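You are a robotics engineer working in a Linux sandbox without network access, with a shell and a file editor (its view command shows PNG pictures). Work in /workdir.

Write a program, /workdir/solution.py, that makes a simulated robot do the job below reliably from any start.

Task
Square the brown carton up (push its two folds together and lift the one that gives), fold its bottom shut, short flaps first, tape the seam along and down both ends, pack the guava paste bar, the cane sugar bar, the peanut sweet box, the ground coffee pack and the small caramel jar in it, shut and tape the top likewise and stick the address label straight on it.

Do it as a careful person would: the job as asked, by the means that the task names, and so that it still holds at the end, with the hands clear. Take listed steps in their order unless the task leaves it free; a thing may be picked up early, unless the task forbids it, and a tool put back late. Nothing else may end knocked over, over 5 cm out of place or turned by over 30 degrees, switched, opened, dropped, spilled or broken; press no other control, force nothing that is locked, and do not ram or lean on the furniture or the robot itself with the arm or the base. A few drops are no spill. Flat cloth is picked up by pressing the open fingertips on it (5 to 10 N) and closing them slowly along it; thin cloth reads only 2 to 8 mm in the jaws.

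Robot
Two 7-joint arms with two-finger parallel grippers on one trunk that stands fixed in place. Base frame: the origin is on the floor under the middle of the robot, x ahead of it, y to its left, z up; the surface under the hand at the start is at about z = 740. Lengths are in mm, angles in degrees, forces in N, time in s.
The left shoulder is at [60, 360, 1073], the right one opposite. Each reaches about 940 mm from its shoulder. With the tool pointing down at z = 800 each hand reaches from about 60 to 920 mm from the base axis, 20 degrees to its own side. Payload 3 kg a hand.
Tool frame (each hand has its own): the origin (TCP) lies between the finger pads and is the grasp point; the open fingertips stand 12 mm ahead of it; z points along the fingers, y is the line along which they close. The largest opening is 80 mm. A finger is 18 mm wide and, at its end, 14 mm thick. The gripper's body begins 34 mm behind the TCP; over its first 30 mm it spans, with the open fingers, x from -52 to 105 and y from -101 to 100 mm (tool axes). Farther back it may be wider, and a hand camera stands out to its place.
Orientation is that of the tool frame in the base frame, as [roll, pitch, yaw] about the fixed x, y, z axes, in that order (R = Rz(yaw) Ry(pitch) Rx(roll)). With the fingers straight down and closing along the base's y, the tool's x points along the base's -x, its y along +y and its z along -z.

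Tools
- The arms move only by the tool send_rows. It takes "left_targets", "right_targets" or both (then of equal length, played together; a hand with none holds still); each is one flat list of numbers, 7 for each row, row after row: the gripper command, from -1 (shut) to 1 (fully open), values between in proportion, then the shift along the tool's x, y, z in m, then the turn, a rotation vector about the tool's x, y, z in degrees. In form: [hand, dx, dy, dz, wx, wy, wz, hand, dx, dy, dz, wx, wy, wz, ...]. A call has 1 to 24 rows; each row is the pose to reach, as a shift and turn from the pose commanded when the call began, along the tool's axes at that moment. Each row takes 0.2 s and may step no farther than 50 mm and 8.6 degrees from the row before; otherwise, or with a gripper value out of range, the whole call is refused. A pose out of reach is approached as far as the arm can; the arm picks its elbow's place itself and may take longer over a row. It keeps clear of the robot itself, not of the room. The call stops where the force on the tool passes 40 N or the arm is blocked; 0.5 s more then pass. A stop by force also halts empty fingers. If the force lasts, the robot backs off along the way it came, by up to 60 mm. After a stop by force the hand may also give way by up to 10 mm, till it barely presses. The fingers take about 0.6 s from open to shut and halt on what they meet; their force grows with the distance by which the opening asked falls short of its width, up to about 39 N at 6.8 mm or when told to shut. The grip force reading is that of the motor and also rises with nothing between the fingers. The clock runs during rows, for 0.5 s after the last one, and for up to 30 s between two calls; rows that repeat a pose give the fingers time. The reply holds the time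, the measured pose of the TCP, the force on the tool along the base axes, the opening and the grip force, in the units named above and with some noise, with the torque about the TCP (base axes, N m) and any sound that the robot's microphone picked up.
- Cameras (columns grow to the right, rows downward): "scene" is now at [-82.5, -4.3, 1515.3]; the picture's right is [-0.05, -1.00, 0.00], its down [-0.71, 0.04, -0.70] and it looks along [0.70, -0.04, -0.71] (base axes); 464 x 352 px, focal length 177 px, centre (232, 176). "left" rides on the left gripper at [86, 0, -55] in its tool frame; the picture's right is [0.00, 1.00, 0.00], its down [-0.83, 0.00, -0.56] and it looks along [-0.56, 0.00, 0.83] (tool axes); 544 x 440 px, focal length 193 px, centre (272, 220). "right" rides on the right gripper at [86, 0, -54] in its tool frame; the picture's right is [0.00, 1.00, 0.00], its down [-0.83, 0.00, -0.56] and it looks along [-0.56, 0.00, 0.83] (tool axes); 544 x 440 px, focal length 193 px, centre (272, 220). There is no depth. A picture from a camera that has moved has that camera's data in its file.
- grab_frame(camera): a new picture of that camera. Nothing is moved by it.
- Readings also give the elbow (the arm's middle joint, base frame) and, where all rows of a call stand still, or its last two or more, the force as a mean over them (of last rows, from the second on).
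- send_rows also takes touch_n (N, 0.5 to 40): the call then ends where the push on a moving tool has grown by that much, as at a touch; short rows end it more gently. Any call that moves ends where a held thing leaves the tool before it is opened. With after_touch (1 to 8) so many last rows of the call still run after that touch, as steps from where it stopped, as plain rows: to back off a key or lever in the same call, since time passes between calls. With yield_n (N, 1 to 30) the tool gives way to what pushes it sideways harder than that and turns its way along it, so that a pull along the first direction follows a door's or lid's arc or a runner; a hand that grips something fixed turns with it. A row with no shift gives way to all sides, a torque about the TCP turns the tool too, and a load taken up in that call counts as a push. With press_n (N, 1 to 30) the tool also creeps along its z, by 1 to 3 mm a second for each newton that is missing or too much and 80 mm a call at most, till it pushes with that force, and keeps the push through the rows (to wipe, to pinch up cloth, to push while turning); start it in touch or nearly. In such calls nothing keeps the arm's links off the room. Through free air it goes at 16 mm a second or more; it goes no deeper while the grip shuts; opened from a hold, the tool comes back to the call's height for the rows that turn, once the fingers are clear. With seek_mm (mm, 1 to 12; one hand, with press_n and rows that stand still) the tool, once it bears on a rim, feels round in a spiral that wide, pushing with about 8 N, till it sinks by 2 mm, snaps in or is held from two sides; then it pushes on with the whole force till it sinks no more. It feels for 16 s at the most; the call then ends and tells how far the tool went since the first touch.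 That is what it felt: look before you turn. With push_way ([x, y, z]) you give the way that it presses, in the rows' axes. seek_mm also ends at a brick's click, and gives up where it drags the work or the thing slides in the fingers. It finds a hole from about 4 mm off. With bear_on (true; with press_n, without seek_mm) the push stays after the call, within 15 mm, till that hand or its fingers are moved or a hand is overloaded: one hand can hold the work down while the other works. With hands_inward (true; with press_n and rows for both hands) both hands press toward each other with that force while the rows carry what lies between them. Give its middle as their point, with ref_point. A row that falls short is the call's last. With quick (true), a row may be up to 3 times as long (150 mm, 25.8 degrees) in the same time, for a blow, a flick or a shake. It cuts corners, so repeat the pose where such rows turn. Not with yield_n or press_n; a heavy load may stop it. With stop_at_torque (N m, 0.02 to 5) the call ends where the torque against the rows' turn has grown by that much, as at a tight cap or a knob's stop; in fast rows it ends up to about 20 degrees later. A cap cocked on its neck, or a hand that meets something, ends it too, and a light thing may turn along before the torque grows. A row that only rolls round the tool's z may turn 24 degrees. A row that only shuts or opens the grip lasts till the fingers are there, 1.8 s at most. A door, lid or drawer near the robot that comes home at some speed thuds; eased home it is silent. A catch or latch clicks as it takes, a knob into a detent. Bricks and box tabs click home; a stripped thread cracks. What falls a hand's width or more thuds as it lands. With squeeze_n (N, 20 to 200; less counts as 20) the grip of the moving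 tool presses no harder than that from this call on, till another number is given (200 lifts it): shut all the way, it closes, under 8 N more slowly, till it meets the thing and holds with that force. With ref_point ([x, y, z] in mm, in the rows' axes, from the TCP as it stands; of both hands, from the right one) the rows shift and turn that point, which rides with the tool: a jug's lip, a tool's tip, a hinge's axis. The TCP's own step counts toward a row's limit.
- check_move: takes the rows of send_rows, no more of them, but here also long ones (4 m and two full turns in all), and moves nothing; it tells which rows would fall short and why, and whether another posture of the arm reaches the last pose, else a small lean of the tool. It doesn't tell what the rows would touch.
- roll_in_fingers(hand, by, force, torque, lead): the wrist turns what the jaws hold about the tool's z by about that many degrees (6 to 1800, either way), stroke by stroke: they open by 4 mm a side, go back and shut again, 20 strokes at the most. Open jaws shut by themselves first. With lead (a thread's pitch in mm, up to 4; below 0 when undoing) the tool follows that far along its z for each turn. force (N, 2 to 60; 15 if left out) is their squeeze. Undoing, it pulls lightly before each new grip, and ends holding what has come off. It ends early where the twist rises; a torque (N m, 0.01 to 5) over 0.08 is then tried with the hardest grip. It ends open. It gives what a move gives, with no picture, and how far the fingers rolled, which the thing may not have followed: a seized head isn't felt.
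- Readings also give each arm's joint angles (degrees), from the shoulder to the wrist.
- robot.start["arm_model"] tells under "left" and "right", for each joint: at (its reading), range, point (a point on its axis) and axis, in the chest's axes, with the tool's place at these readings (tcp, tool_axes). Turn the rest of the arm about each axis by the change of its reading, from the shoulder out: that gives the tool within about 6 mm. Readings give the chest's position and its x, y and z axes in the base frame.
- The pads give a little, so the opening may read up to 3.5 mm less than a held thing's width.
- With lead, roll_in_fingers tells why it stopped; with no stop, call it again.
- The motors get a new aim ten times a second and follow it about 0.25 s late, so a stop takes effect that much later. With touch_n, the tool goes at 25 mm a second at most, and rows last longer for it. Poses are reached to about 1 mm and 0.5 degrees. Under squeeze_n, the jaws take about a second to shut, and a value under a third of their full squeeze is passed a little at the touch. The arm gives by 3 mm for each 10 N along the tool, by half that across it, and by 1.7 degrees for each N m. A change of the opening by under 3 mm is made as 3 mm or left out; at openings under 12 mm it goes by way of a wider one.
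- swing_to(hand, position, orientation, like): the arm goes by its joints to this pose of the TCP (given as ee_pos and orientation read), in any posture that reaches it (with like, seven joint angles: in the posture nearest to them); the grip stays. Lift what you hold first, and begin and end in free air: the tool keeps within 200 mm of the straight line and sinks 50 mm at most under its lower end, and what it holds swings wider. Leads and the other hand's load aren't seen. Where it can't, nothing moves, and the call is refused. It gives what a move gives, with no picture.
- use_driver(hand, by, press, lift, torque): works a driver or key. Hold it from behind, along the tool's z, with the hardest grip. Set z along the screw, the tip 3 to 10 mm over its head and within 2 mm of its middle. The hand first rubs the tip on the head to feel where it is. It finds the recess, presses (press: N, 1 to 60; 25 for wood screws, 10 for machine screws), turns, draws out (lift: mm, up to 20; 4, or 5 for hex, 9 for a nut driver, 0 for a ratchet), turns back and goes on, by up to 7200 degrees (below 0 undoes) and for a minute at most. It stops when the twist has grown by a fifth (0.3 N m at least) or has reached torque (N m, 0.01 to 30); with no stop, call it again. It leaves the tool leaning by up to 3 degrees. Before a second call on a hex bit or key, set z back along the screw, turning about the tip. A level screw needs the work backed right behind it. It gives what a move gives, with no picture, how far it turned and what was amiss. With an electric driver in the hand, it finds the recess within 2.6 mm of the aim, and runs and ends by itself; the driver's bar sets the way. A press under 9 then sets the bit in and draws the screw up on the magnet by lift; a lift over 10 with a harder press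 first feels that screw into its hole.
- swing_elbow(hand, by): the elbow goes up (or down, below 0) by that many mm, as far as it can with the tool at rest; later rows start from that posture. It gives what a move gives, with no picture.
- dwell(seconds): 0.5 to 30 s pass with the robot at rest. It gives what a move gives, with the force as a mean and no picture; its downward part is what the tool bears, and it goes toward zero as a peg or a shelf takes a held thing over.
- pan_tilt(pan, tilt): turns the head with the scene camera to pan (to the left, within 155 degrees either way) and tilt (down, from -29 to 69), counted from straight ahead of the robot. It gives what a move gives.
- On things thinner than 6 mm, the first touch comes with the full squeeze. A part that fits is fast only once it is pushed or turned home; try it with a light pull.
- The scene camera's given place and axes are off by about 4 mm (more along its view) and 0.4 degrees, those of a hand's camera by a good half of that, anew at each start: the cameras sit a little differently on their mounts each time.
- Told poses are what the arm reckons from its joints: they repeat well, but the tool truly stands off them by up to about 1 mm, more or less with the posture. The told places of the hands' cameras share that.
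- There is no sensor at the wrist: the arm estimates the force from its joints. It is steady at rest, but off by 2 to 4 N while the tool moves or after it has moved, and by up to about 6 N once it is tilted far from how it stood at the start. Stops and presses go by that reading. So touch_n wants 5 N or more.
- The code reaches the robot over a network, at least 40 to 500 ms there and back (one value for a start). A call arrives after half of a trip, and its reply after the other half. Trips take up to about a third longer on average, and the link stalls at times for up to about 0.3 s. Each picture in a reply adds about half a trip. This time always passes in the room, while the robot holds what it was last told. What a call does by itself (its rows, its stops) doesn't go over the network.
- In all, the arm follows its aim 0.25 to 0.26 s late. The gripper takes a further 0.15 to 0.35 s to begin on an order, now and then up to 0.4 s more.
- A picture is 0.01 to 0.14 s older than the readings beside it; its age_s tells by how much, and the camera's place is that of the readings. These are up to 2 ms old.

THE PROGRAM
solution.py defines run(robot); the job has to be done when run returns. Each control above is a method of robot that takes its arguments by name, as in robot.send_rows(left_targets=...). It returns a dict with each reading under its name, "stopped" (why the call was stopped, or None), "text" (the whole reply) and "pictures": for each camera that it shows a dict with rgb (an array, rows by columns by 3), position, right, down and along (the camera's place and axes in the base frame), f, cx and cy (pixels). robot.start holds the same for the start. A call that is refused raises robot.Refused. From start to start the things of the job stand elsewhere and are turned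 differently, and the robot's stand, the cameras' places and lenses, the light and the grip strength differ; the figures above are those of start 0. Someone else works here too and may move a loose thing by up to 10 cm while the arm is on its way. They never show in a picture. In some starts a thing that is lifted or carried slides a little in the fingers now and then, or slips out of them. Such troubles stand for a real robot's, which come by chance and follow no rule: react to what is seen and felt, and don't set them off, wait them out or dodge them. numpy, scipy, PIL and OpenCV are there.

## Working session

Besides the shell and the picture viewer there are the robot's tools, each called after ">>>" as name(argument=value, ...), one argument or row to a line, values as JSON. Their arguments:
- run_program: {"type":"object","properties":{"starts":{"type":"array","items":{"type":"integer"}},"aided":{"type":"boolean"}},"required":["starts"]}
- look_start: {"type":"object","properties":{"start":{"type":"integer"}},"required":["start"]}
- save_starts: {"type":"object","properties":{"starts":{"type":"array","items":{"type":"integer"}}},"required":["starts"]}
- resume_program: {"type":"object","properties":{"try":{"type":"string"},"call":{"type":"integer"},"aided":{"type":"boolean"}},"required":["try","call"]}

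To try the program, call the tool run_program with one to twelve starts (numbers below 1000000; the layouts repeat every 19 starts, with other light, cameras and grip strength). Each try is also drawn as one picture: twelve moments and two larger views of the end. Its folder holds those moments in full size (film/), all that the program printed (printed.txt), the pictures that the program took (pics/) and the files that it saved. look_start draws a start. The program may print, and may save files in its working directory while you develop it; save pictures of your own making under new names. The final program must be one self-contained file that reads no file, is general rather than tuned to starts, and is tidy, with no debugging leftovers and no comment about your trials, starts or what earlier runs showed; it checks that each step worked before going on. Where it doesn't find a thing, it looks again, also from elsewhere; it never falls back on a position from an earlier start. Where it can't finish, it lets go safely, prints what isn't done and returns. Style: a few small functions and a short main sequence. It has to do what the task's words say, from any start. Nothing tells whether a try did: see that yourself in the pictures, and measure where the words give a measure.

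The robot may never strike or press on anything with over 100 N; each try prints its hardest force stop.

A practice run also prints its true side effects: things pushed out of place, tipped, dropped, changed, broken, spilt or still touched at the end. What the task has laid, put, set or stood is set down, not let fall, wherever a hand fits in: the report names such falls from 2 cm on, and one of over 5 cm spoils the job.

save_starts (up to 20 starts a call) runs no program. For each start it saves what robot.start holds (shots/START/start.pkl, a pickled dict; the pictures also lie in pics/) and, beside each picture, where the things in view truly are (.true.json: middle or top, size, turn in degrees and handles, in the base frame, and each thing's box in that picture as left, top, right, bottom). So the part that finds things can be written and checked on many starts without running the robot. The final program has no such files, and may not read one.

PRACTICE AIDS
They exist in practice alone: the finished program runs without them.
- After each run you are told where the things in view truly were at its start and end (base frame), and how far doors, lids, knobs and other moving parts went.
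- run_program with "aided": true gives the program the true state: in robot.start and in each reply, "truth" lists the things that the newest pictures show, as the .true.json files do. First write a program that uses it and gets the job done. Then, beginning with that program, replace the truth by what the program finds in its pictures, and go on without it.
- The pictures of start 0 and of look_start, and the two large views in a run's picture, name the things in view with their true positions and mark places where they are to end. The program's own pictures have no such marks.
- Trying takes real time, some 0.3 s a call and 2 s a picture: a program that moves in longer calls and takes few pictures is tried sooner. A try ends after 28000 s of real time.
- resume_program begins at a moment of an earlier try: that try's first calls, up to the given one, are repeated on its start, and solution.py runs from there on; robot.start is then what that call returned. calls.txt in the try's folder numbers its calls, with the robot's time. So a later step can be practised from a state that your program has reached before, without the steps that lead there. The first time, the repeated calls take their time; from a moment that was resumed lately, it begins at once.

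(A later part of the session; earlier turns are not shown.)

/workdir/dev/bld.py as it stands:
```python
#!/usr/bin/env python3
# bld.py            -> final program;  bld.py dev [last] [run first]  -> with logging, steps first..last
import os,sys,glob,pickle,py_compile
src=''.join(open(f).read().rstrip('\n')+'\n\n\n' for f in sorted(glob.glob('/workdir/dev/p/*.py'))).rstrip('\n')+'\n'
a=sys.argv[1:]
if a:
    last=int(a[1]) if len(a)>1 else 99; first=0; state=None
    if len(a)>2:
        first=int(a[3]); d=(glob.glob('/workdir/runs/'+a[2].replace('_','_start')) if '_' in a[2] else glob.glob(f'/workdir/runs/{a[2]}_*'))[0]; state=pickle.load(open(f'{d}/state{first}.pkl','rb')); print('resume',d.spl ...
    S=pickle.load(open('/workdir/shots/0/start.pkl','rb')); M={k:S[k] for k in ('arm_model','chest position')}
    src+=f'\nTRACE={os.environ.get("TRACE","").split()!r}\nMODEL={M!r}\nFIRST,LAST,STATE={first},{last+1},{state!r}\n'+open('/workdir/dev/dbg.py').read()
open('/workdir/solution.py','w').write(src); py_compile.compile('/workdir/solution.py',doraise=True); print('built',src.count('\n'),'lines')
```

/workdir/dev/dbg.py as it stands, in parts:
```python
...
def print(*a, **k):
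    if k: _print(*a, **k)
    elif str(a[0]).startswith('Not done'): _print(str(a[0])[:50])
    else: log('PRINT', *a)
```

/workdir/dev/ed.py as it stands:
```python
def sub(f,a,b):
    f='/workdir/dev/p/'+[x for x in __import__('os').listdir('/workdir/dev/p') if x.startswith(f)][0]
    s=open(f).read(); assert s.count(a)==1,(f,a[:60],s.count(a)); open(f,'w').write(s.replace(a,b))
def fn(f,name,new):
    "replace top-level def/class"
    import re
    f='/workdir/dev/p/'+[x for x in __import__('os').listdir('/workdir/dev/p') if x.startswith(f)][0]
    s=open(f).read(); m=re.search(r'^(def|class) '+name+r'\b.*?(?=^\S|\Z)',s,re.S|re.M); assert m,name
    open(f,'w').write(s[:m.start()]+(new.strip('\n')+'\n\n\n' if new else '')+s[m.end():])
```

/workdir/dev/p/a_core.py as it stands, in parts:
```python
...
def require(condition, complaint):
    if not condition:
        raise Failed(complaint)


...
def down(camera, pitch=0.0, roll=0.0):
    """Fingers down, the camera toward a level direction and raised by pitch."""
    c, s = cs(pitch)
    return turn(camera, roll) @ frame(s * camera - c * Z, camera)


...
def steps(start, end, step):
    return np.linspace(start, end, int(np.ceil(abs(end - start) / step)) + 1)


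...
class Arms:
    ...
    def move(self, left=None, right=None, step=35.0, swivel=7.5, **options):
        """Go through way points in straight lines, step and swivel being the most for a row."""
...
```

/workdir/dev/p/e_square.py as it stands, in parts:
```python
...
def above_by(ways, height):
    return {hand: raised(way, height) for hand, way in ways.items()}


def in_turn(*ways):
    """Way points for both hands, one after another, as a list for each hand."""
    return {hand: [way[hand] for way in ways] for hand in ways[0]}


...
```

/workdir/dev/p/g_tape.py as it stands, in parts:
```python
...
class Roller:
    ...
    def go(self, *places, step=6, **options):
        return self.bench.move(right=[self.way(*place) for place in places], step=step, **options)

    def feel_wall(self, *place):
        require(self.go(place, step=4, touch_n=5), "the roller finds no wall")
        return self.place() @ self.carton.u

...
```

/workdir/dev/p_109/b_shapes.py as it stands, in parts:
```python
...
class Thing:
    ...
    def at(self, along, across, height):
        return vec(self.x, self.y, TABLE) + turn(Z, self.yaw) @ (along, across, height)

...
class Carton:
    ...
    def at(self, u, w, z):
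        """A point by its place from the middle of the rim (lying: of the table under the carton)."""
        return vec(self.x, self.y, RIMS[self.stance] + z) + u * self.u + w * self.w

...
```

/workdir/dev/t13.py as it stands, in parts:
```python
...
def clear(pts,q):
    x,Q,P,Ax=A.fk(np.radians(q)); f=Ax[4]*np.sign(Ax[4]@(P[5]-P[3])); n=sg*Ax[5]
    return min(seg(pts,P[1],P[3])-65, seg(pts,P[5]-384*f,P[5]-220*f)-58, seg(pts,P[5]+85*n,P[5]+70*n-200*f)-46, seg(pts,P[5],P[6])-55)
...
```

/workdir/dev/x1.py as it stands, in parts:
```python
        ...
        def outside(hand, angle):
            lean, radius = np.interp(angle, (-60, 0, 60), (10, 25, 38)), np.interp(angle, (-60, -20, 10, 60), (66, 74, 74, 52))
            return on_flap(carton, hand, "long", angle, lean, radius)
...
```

>>> resume_program(
  try="114_start105",
  call=505,
  aided=true,
)

```text
start 105: the program ran to its end; ended at 1242 s after 120 calls; force stops 0; side effects: gift caramel broken; spilled 65 ml or g; gift caramel was dropped, not set down; something was spilt; small caramel jar was let fall 6069 cm into its place; picture: runs/115_start105/film.png
truly, at the start (base frame, mm): brown carton middle [710.0, 25.0, 742.0], turned -90.0 degrees; guava paste bar middle [806.0, 346.0, 756.0], turned -155.0 degrees; brown carton inside top [665.0, 25.0, 828.0], turned -90.0 degrees; cane sugar bar middle [671.0, 233.0, 754.0], turned 81.0 degrees; peanut sweet box middle [859.0, 243.0, 757.0], turned 49.0 degrees; ground coffee pack middle [708.0, 439.0, 759.0], turned -9.0 degrees; small caramel jar middle [587.0, 319.0, 770.0], turned 78.0 degrees; address label middle [695.0, -535.0, 815.0], turned -90.0 degrees; brown carton back bottom flap middle [616.0, -145.0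, 752.0], turned to 0.0 degrees (shut 90.0, open 0.0); brown carton back wall middle [710.0, -145.0, 752.0], turned to 178.0 degrees (shut 90.0, open 0.0); red tape gun middle [724.0, -366.0, 769.0], turned 2.0 degrees; brown carton back top flap middle [804.0, -145.0, 752.0], turned to 0.0 degrees (shut 90.0, open 0.0); brown carton front bottom flap middle [616.0, 25.0, 742.0], turned to 0.0 degrees (shut 90.0, open 0.0); brown carton left bottom flap middle [620.0, 60.0, 749.0], turned to 0.0 degrees (shut 90.0, open 0.0); brown carton left wall middle [710.0, 60.0, 749.0], turned to 2.0 degrees (shut 90.0, open 0.0); brown carton front top flap middle [804.0, 25.0, 742.0], turned to 0.0 degrees (shut 90.0, open 0.0)
truly, at the end (base frame, mm): brown carton middle [562.0, -87.0, 792.0], turned 138.0 degrees; guava paste bar middle [664.0, -93.0, 763.0], turned -135.0 degrees; ground coffee pack middle [630.0, 5.0, 797.0], turned -130.0 degrees; small caramel jar middle [8400.0, 9950.0, -59970.0], turned -142.0 degrees; address label middle [695.0, -535.0, 815.0], turned -90.0 degrees; brown carton back top flap middle [699.0, 72.0, 867.0], turned to -56.7 degrees (shut 90.0, open 0.0); brown carton front top flap middle [585.0, -62.0, 870.0], turned to 52.0 degrees (shut 90.0, open 0.0); brown carton right top flap middle [561.0, 33.0, 842.0], turned to 85.8 degrees (shut 90.0, open 0.0); brown carton left top flap middle [675.0, -75.0, 840.0], turned to 88.9 degrees (shut 90.0, open 0.0); brown carton right wall middle [528.0, 61.0, 792.0], turned to 87.8 degrees (shut 90.0, open 0.0); brown carton back wall middle [674.0, 45.0, 792.0], turned to 92.2 degrees (shut 90.0, open 0.0); brown carton left wall middle [709.0, -103.0, 792.0], turned to 87.8 degrees (shut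 90.0, open 0.0)
truly, parts that move: brown carton back bottom flap turns from 90 (shut) to 0 (open) degrees: 0 at the start, -91.5 to 90.3 on the way, 90 at the end; brown carton back wall turns from 90 (shut) to 0 (open) degrees: 178 at the start, 45 to 178 on the way, 92.2 at the end; brown carton back top flap turns from 90 (shut) to 0 (open) degrees: 0 at the start, -112.6 to 2 on the way, -56.7 at the end; brown carton front bottom flap turns from 90 (shut) to 0 (open) degrees: 0 at the start, -108.5 to 90.3 on the way, 90 at the end; brown carton left bottom flap turns from 90 (shut) to 0 (open) degrees: 0 at the start, 0 to 126.4 on the way, 89.7 at the end; brown carton left wall turns from 90 (shut) to 0 (open) degrees: 2 at the start, 2 to 135 on the way, 87.8 at the end; brown carton front top flap turns from 90 (shut) to 0 (open) degrees: 0 at the start, -89.6 to 90.4 on the way, 52 at the end; brown carton left top flap turns from 90 (shut) to 0 (open) degrees: 0 at the start, -100.9 to 126.7 on the way, 88.9 at the end
```

```bash
cd /workdir/dev; grep -E "VARIANT|RESULT|TR |blocked|reach" ../runs/115_start105/log.txt | cut -c1-150
```

```text
VARIANT 0 50
      TR ('back ', '[-1 90 -51]') ('left ', '[120 -1 -51]') =90 btf=-57 fbf=90 ftf=-44 lbf=90 ltf=94 lw=88 rbf=90 rtf=94
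      TR ('back ', '[-1 90 -51]') ('left ', '[120 -1 -51]') f=90 btf=-57 fbf=90 ftf=14 lbf=90 ltf=94 lw=88 rbf=90 rtf=94
      TR ('back ', '[-1 90 -51]') ('left ', '[120 -1 -51]') f=90 btf=-57 fbf=90 ftf=50 lbf=90 ltf=94 lw=88 rbf=90 rtf=94
      TR ('back ', '[-1 90 -51]') ('left ', '[120 -1 -51]') f=90 btf=-57 fbf=90 ftf=90 lbf=90 ltf=94 lw=88 rbf=90 rtf=94
RESULT ok
  519 t1021 let_go>withdraw r[595 -59 935] F[-2 0 -1] w50.1 right hand out of reach, approached as far as the arm can: row 5 (row 5: the arm would mee
VARIANT -4 62
      TR ('back ', '[-6 89 -51]') ('left ', '[119 3 -51]') f=90 btf=-57 fbf=90 ftf=47 lbf=90 ltf=94 lw=88 rbf=90 rtf=94
      TR ('back ', '[-6 89 -51]') ('left ', '[119 3 -51]') f=90 btf=-57 fbf=90 ftf=47 lbf=90 ltf=95 lw=88 rbf=90 rtf=94
      TR ('back ', '[-6 89 -51]') ('left ', '[119 3 -51]') f=90 btf=-57 fbf=90 ftf=52 lbf=90 ltf=95 lw=88 rbf=90 rtf=94
      TR ('back ', '[-6 89 -51]') ('left ', '[119 3 -51]') f=90 btf=-57 fbf=90 ftf=90 lbf=90 ltf=95 lw=88 rbf=90 rtf=94
RESULT ok
  543 t1070 let_go>withdraw r[594 -58 966] F[-3 -1 0] w50.1 right hand out of reach, approached as far as the arm can: row 6 (row 6: the arm would mee
VARIANT 0 50
      TR ('back ', '[-6 89 -51]') ('left ', '[119 3 -51]') f=90 btf=-57 fbf=90 ftf=50 lbf=90 ltf=95 lw=88 rbf=90 rtf=94
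      TR ('back ', '[-6 89 -51]') ('left ', '[119 3 -51]') f=90 btf=-57 fbf=90 ftf=50 lbf=90 ltf=95 lw=88 rbf=90 rtf=94
      TR ('back ', '[-6 89 -51]') ('left ', '[119 3 -51]') f=90 btf=-57 fbf=90 ftf=51 lbf=90 ltf=95 lw=88 rbf=90 rtf=94
      TR ('back ', '[-6 89 -51]') ('left ', '[119 3 -51]') f=90 btf=-57 fbf=90 ftf=90 lbf=90 ltf=95 lw=88 rbf=90 rtf=94
RESULT ok
  567 t1118 let_go>withdraw r[594 -59 930] F[-2 -2 1] w50.1 right hand out of reach, approached as far as the arm can: row 4 (row 4: the arm would mee
VARIANT -4 62
      TR ('back ', '[-6 89 -51]') ('left ', '[119 3 -51]') f=90 btf=-57 fbf=90 ftf=51 lbf=90 ltf=95 lw=88 rbf=90 rtf=94
      TR ('back ', '[-6 89 -51]') ('left ', '[119 3 -51]') f=90 btf=-57 fbf=90 ftf=51 lbf=90 ltf=95 lw=88 rbf=90 rtf=94
      TR ('back ', '[-6 89 -51]') ('left ', '[119 3 -51]') f=90 btf=-57 fbf=90 ftf=52 lbf=90 ltf=95 lw=88 rbf=90 rtf=94
      TR ('back ', '[-6 89 -51]') ('left ', '[119 3 -51]') f=90 btf=-57 fbf=90 ftf=90 lbf=90 ltf=95 lw=88 rbf=90 rtf=94
RESULT ok
  591 t1169 let_go>withdraw r[594 -57 964] F[-2 -1 0] w50.1 right hand out of reach, approached as far as the arm can: row 6 (row 6: the arm would mee
VARIANT -4 62
      TR ('back ', '[-6 89 -51]') ('left ', '[120 4 -51]') f=90 btf=-57 fbf=90 ftf=52 lbf=90 ltf=94 lw=88 rbf=90 rtf=94
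      TR ('back ', '[-6 89 -51]') ('left ', '[120 4 -51]') f=90 btf=-58 fbf=90 ftf=52 lbf=90 ltf=95 lw=88 rbf=90 rtf=94
      TR ('back ', '[-6 89 -51]') ('left ', '[120 4 -51]') f=90 btf=-58 fbf=90 ftf=52 lbf=90 ltf=95 lw=88 rbf=90 rtf=94
      TR ('back ', '[-6 89 -51]') ('left ', '[120 4 -51]') f=90 btf=-58 fbf=90 ftf=90 lbf=90 ltf=95 lw=88 rbf=90 rtf=95
RESULT ok
  615 t1217 let_go>withdraw r[594 -58 968] F[-2 -1 0] w50.1 right hand out of reach, approached as far as the arm can: row 6 (row 6: the arm would mee
```

```bash
cd /workdir/runs/115_start105; ls film | tr '\n' ' '; echo; ls pics | grep png | head -8 | tr '\n' ' '; echo; grep -n -i "heard\|leant\|stopped" log.txt | cut -c1-140 | head; sed -n 1,4p log.txt | cut -c1-150; grep -E "pack the small" -A22 ../114_start105/log.txt | cut -c1-110 | tail -14
```

```text
00_0s.png 01_75s.png 02_132s.png 03_269s.png 04_521s.png 05_716s.png 06_978s.png 07_1018s.png 08_1111s.png 09_1165s.png 10_1209s.png 11_1242s.png 
562_right.png 567_scene.png 570_scene.png 572_scene.png 574_scene.png 585_left.png 586_right.png 591_scene.png 
12:  516 t1018 experiment l[651 15 848] F[0 3 2] w79.8 r[595 -59 860] F[0 -2 7] w49.8 the right forearm leant on something, up to 9 N
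15:  518 t1019 let_go>grip r[595 -59 860] F[0 -1 8] w49.8 the right forearm leant on something, up to 6 N
16:  519 t1021 let_go>withdraw r[595 -59 935] F[-2 0 -1] w50.1 right hand out of reach, approached as far as the arm can: row 5 (row 5: the 
VARIANT 0 50
  506 t1000 experiment>swing l[682 52 1013] F[1 0 -1] w49.8 q[24 29 2 87 -1 65 -103]
  507 t1003 experiment>swing r[494 -169 1014] F[0 -2 1] w50.1 q[6 -13 17 144 13 40 -36]
  508 t1004 experiment l[649 14 908] F[0 -1 1] w79.9
  485 t959 pack>lift_goods l[586 318 836] F[-2 0 -4] w50.8
  486 t960 pack l[586 317 960] F[0 -2 -3] w50.8
  487 t965 pack>swing l[640 256 1000] F[-1 1 -3] w50.8 q[30 17 -12 108 -28 68 -59]
  488 t969 pack l[587 -63 989] F[2 0 -2] w50.8
  489 t971 pack>set_down l[584 -64 862] F[0 1 -3] w50.8
  490 t974 set_down>lower l[584 -64 805] F[0 -2 2] w50.8
  491 t977 set_down>grip l[584 -64 806] F[0 -2 0] w61.7
  492 t979 pack>set_down l[584 -63 1003] F[0 0 -3] w61.7
STEP 17 fold the short top flaps n=492 t=979
  493 t981 fold_short_flaps>swing l[453 113 1000] F[0 -1 0] w61.7 q[31 -9 2 140 0 48 -8]
  494 t982 shut_short_flaps>fold_short_flaps l[453 113 874] F[0 2 -1] w49.8
  495 t985 fold_short_flaps>swing r[781 -162 999] F[-1 -1 0] w50.1 q[13 41 3 68 -2 71 -124]
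  496 t986 shut_short_flaps>fold_short_flaps r[781 -163 876] F[-1 -2 0] w50.1
  497 t992 shut_short_flaps>fold_short_flaps l[555 27 896] F[1 3 2] w50.1 r[678 -75 896] F[2 -3 2] w50.3
```

View /workdir/runs/115_start105/film.png

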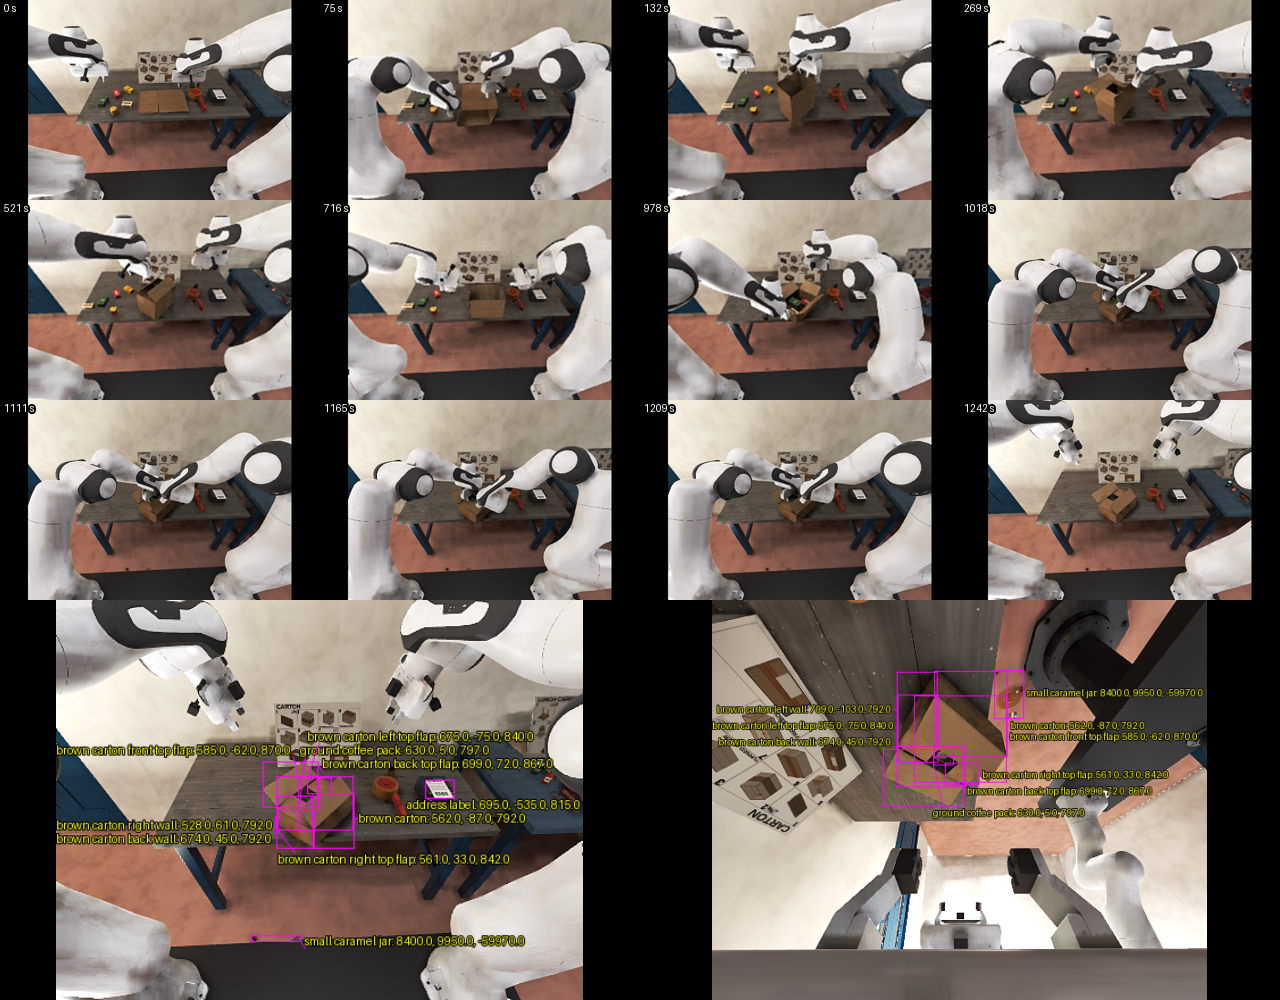

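```bash
cd /workdir/runs; python3 - <<'E'
import cv2,numpy as np
a=[l.split() for l in open('114_start105/calls.txt')]; b=[l.split() for l in open('115_start105/calls.txt')]
print(a[0],b[0],len(a),len(b))
A={int(l[0]):float(l[1]) for l in a if l[0].isdigit()}; B={int(l[0]):float(l[1]) for l in b if l[0].isdigit()}
for n in range(2,506):
    if n in B and n-1 in B and abs((A[n]-A[n-1])-(B[n]-B[n-1]))>0.9: print(n,round(A[n]-A[n-1],1),round(B[n]-B[n-1],1),end=' | ')
ims=[cv2.imread('115_start105/film/'+f) for f in ('05_716s.png','06_978s.png','07_1018s.png')]
cv2.imwrite('/tmp/a.png',np.hstack([cv2.resize(i,None,fx=560/i.shape[1],fy=560/i.shape[1]) for i in ims]))
E
echo; grep -E "pack the small" -A14 114_start105/log.txt | cut -c1-130 | head -14
```

```text
['1', '1.2', 's', 'swing_to'] ['1', '1.2', 's', 'swing_to'] 738 625
487 4.9 0.1 | 493 2.5 5.0 | 
STEP 16 pack the small caramel jar n=476 t=943
  477 t946 lookouts>swing l[620 330 1100] F[0 1 -2] w61.7 q[6 1 -3 113 0 66 3]
FIT 478 small ca 0.97 586 319 0 | err -0.5 0.2 -0.0 tilt 0
  479 t950 approach>swing l[523 296 997] F[0 1 -2] w61.7 q[-28 -19 38 157 -20 11 -131]
  480 t952 lift_goods>approach l[524 297 908] F[-2 2 0] w71.8
FIT 481 small ca 0.83 586 318 0 | err -0.5 -1.5 -0.0 tilt 0
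  482 t953 lift_goods>take l[567 310 830] F[-2 0 -1] w71.8
  483 t955 lift_goods>take l[587 318 796] F[-1 1 0] w71.8
  484 t957 take>grip l[587 318 796] F[-1 2 0] w50.8
  485 t959 pack>lift_goods l[586 318 836] F[-2 0 -4] w50.8
  486 t960 pack l[586 317 960] F[0 -2 -3] w50.8
  487 t965 pack>swing l[640 256 1000] F[-1 1 -3] w50.8 q[30 17 -12 108 -28 68 -59]
  488 t969 pack l[587 -63 989] F[2 0 -2] w50.8
  489 t971 pack>set_down l[584 -64 862] F[0 1 -3] w50.8
```

View /tmp/a.png

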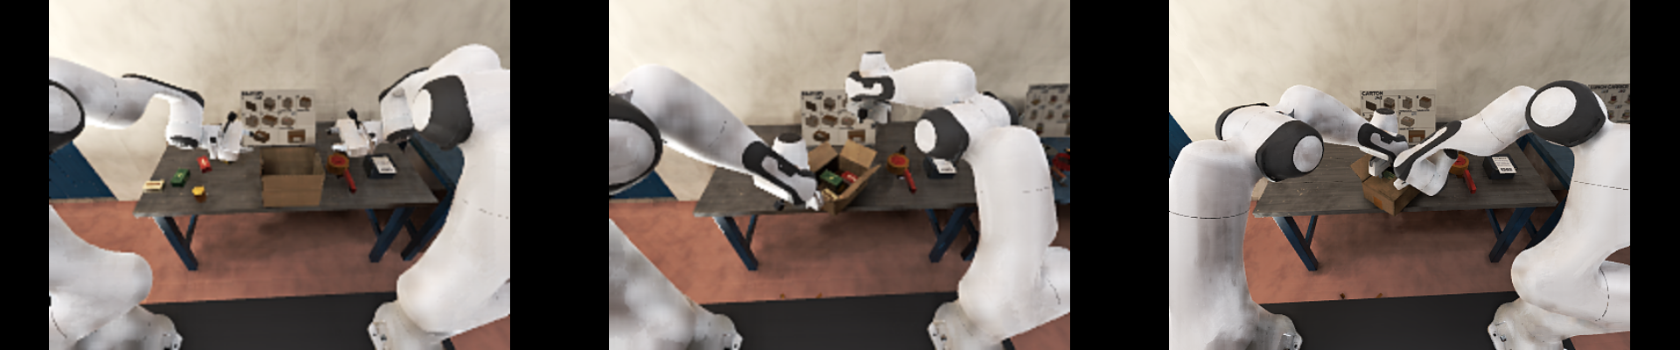

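```bash
cd /workdir/dev; cat > e16.py <<'E'
from ed import sub,fn
sub('f_','down(carton.w, 8))','down(carton.w, -8))')
sub('f_','''[(carton.at(0, 57, 130), None, 80), (carton.at(0, 57, 65),)])
    bench.move(left=(carton.at(0, 57, 5),), step=8)''','''[(carton.at(0, 64, 130), None, 80), (carton.at(0, 64, 65),)])
    bench.move(left=(carton.at(0, 64, 5),), step=8)''')
sub('f_','''[(carton.at(0, 60, 70),), (carton.at(0, 100, 130),)]''','''[(carton.at(0, 64, 70),), (carton.at(0, 100, 130),)]''')
sub('f_','''    bench.move(**in_turn(*map(outside, steps(109, 127, 4))))
    bench.move(**in_turn(*map(outside, range(127, 40, -10)), above_by(outside(45), 60)))''','''    bench.move(**in_turn(*map(outside, steps(109, 127, 4))), touch_n=12)
    bench.move(**in_turn(*map(outside, range(105, 40, -10)), above_by(outside(45), 60)))''')
sub('g_','''    wall = roller.feel_wall(118, low, 60)
    roller.go(*[(wall - 5.5, low, 60)] * 2, (wall - 5.5, -18, 65), (wall - 5.5, 1, 68))
''','''    bench.sounds.clear()
    wall = roller.feel_wall(118, low, 60)
    roller.go(*[(wall - 5.5, low, 60)] * 2, (wall - 5.5, -18, 65), (wall - 5.5, 1, 68))
    require("rip" in bench.sounds, "the tape has not taken hold")
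''')
E
python3 e16.py; ls ../shots | tr '\n' ' '; cat ../shots/0/pics/000_left.true.json | head -c 700; ./bld.py dev 6 114_102 6
```

```text
0 1 10 11 12 13 14 15 16 17 18 2 3 4 5 6 7 8 9 {"time_s": 0.0, "things": [{"name": "guava paste bar", "centre": [575.0, 258.0, 756.0], "size": [95.0, 48.0, 32.0], "yaw": -54.0, "tilt": 0, "foot_top_z": [740.0, 772.0], "box": [226, 197, 277, 242]}, {"name": "brown carton inside", "top": [665.0, 75.0, 828.0], "size": [228.0, 158.0], "yaw": -90.0}, {"name": "cane sugar bar", "centre": [755.0, 309.0, 754.0], "size": [85.0, 50.0, 28.0], "yaw": -83.0, "tilt": 0, "foot_top_z": [740.0, 768.0], "box": [257, 265, 292, 288]}, {"name": "peanut sweet box", "centre": [847.0, 295.0, 757.0], "size": [90.0, 45.0, 34.0], "yaw": 52.0, "tilt": 0, "foot_top_z": [740.0, 774.0], "box": [252, 286, 287, 313]}, {"name": "ground coffee pack", "centre": [794.0, 488resume 114_start102 call 94
built 1564 lines
```

>>> save_starts(
  starts=[1000,1001,1002,1003,1004,1005,1006,1007,1008,1009,1010,1011,1012,1013,1014,1015,1016,1017,1018,1019],
)

```text
shots/1000: start.pkl, pics/000_scene.true.json, pics/000_right.true.json, pics/000_left.true.json
shots/1001: start.pkl, pics/000_scene.true.json, pics/000_right.true.json, pics/000_left.true.json
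shots/1002: start.pkl, pics/000_scene.true.json, pics/000_right.true.json, pics/000_left.true.json
shots/1003: start.pkl, pics/000_scene.true.json, pics/000_right.true.json, pics/000_left.true.json
shots/1004: start.pkl, pics/000_scene.true.json, pics/000_right.true.json, pics/000_left.true.json
shots/1005: start.pkl, pics/000_scene.true.json, pics/000_right.true.json, pics/000_left.true.json
shots/1006: start.pkl, pics/000_scene.true.json, pics/000_right.true.json, pics/000_left.true.json
shots/1007: start.pkl, pics/000_scene.true.json, pics/000_right.true.json, pics/000_left.true.json
shots/1008: start.pkl, pics/000_scene.true.json, pics/000_right.true.json, pics/000_left.true.json
shots/1009: start.pkl, pics/000_scene.true.json, pics/000_right.true.json, pics/000_left.true.json
shots/1010: start.pkl, pics/000_scene.true.json, pics/000_right.true.json, pics/000_left.true.json
shots/1011: start.pkl, pics/000_scene.true.json, pics/000_right.true.json, pics/000_left.true.json
shots/1012: start.pkl, pics/000_scene.true.json, pics/000_right.true.json, pics/000_left.true.json
shots/1013: start.pkl, pics/000_scene.true.json, pics/000_right.true.json, pics/000_left.true.json
shots/1014: start.pkl, pics/000_scene.true.json, pics/000_right.true.json, pics/000_left.true.json
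shots/1015: start.pkl, pics/000_scene.true.json, pics/000_right.true.json, pics/000_left.true.json
shots/1016: start.pkl, pics/000_scene.true.json, pics/000_right.true.json, pics/000_left.true.json
shots/1017: start.pkl, pics/000_scene.true.json, pics/000_right.true.json, pics/000_left.true.json
shots/1018: start.pkl, pics/000_scene.true.json, pics/000_right.true.json, pics/000_left.true.json
shots/1019: start.pkl, pics/000_scene.true.json, pics/000_right.true.json, pics/000_left.true.json
```

```bash
cd /workdir/dev; wc -l p/*.py; ls /workdir | head -30
```

```text
  290 p/a_core.py
  140 p/b_shapes.py
  116 p/c_see.py
  128 p/d_bench.py
  152 p/e_square.py
  101 p/f_flaps.py
  219 p/g_tape.py
   79 p/h_flip.py
   97 p/i_pack.py
   76 p/j_label.py
   64 p/k_main.py
 1462 total
__pycache__
dev
pics
runs
shots
solution.py
start0
tab.py
```

>>> resume_program(
  try="114_start102",
  call=94,
  aided=true,
)

```text
start 102: the program ran to its end; ended at 243 s after 18 calls; force stops 0; side effects: none; picture: runs/117_start102/film.png
truly, at the start (base frame, mm): guava paste bar middle [609.0, 428.0, 756.0], turned 155.0 degrees; brown carton inside top [680.0, 166.0, 828.0], turned -99.0 degrees; cane sugar bar middle [720.0, 357.0, 754.0], turned -85.0 degrees; peanut sweet box middle [840.0, 366.0, 757.0], turned -103.0 degrees; ground coffee pack middle [904.0, 495.0, 759.0], turned -53.0 degrees; small caramel jar middle [737.0, 530.0, 770.0], turned -31.0 degrees; address label middle [705.0, -370.0, 815.0], turned -115.0 degrees; brown carton left bottom flap middle [640.0, 207.0, 749.0], turned to 0.0 degrees (shut 90.0, open 0.0); brown carton back bottom flap middle [605.0, 5.0, 752.0], turned to 0.0 degrees (shut 90.0, open 0.0);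 brown carton right bottom flap middle [603.0, -30.0, 745.0], turned to -0.0 degrees (shut 90.0, open 0.0); brown carton front bottom flap middle [631.0, 173.0, 742.0], turned to 0.0 degrees (shut 90.0, open 0.0); brown carton left wall middle [729.0, 194.0, 749.0], turned to 2.0 degrees (shut 90.0, open 0.0); brown carton back wall middle [698.0, -9.0, 752.0], turned to 178.0 degrees (shut 90.0, open 0.0)
truly, at the end (base frame, mm): brown carton middle [672.0, 127.0, 876.0], turned 139.0 degrees; guava paste bar middle [609.0, 428.0, 756.0], turned 155.0 degrees; cane sugar bar middle [600.0, 609.0, 754.0], turned 90.0 degrees; peanut sweet box middle [840.0, 366.0, 757.0], turned -103.0 degrees; ground coffee pack middle [904.0, 495.0, 759.0], turned -53.0 degrees; small caramel jar middle [737.0, 530.0, 770.0], turned -31.0 degrees; address label middle [705.0, -370.0, 815.0], turned -115.0 degrees; brown carton front bottom flap middle [656.0, 108.0, 962.0], turned to 35.1 degrees (shut 90.0, open 0.0); brown carton back bottom flap middle [580.0, 21.0, 955.0], turned to 50.6 degrees (shut 90.0, open 0.0); brown carton right bottom flap middle [555.0, 112.0, 925.0], turned to 87.8 degrees (shut 90.0, open 0.0); brown carton left bottom flap middle [675.0, 11.0, 926.0], turned to 86.9 degrees (shut 90.0, open 0.0); brown carton right wall middle [522.0, 141.0, 876.0], turned to 89.4 degrees (shut 90.0, open 0.0); brown carton back wall middle [558.0, -4.0, 876.0], turned to 90.6 degrees (shut 90.0, open 0.0); brown carton left wall middle [707.0, -18.0, 876.0], turned to 89.4 degrees (shut 90.0, open 0.0); brown carton right top flap middle [522.0, 141.0, 787.0], turned to 0.0 degrees (shut 90.0, open 0.0); brown carton back top flap middle [559.0, -3.0, 783.0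], turned to 1.8 degrees (shut 90.0, open 0.0)
truly, parts that move: brown carton left bottom flap turns from 90 (shut) to 0 (open) degrees: 0 at the start, 0 to 122.6 on the way, 86.9 at the end; brown carton back bottom flap turns from 90 (shut) to 0 (open) degrees: 0 at the start, -90.8 to 89.8 on the way, 50.6 at the end; brown carton right bottom flap turns from 90 (shut) to 0 (open) degrees: -0 at the start, -0 to 123.9 on the way, 87.8 at the end; brown carton front bottom flap turns from 90 (shut) to 0 (open) degrees: 0 at the start, -109.1 to 89.7 on the way, 35.1 at the end; brown carton left wall turns from 90 (shut) to 0 (open) degrees: 2 at the start, 2 to 135 on the way, 89.4 at the end; brown carton back wall turns from 90 (shut) to 0 (open) degrees: 178 at the start, 45 to 178 on the way, 90.6 at the end; brown carton left top flap turns from 90 (shut) to 0 (open) degrees: 0 at the start, 0 to 0 on the way, 0 at the end; brown carton back top flap turns from 90 (shut) to 0 (open) degrees: 0 at the start, 0 to 2.2 on the way, 1.8 at the end
```

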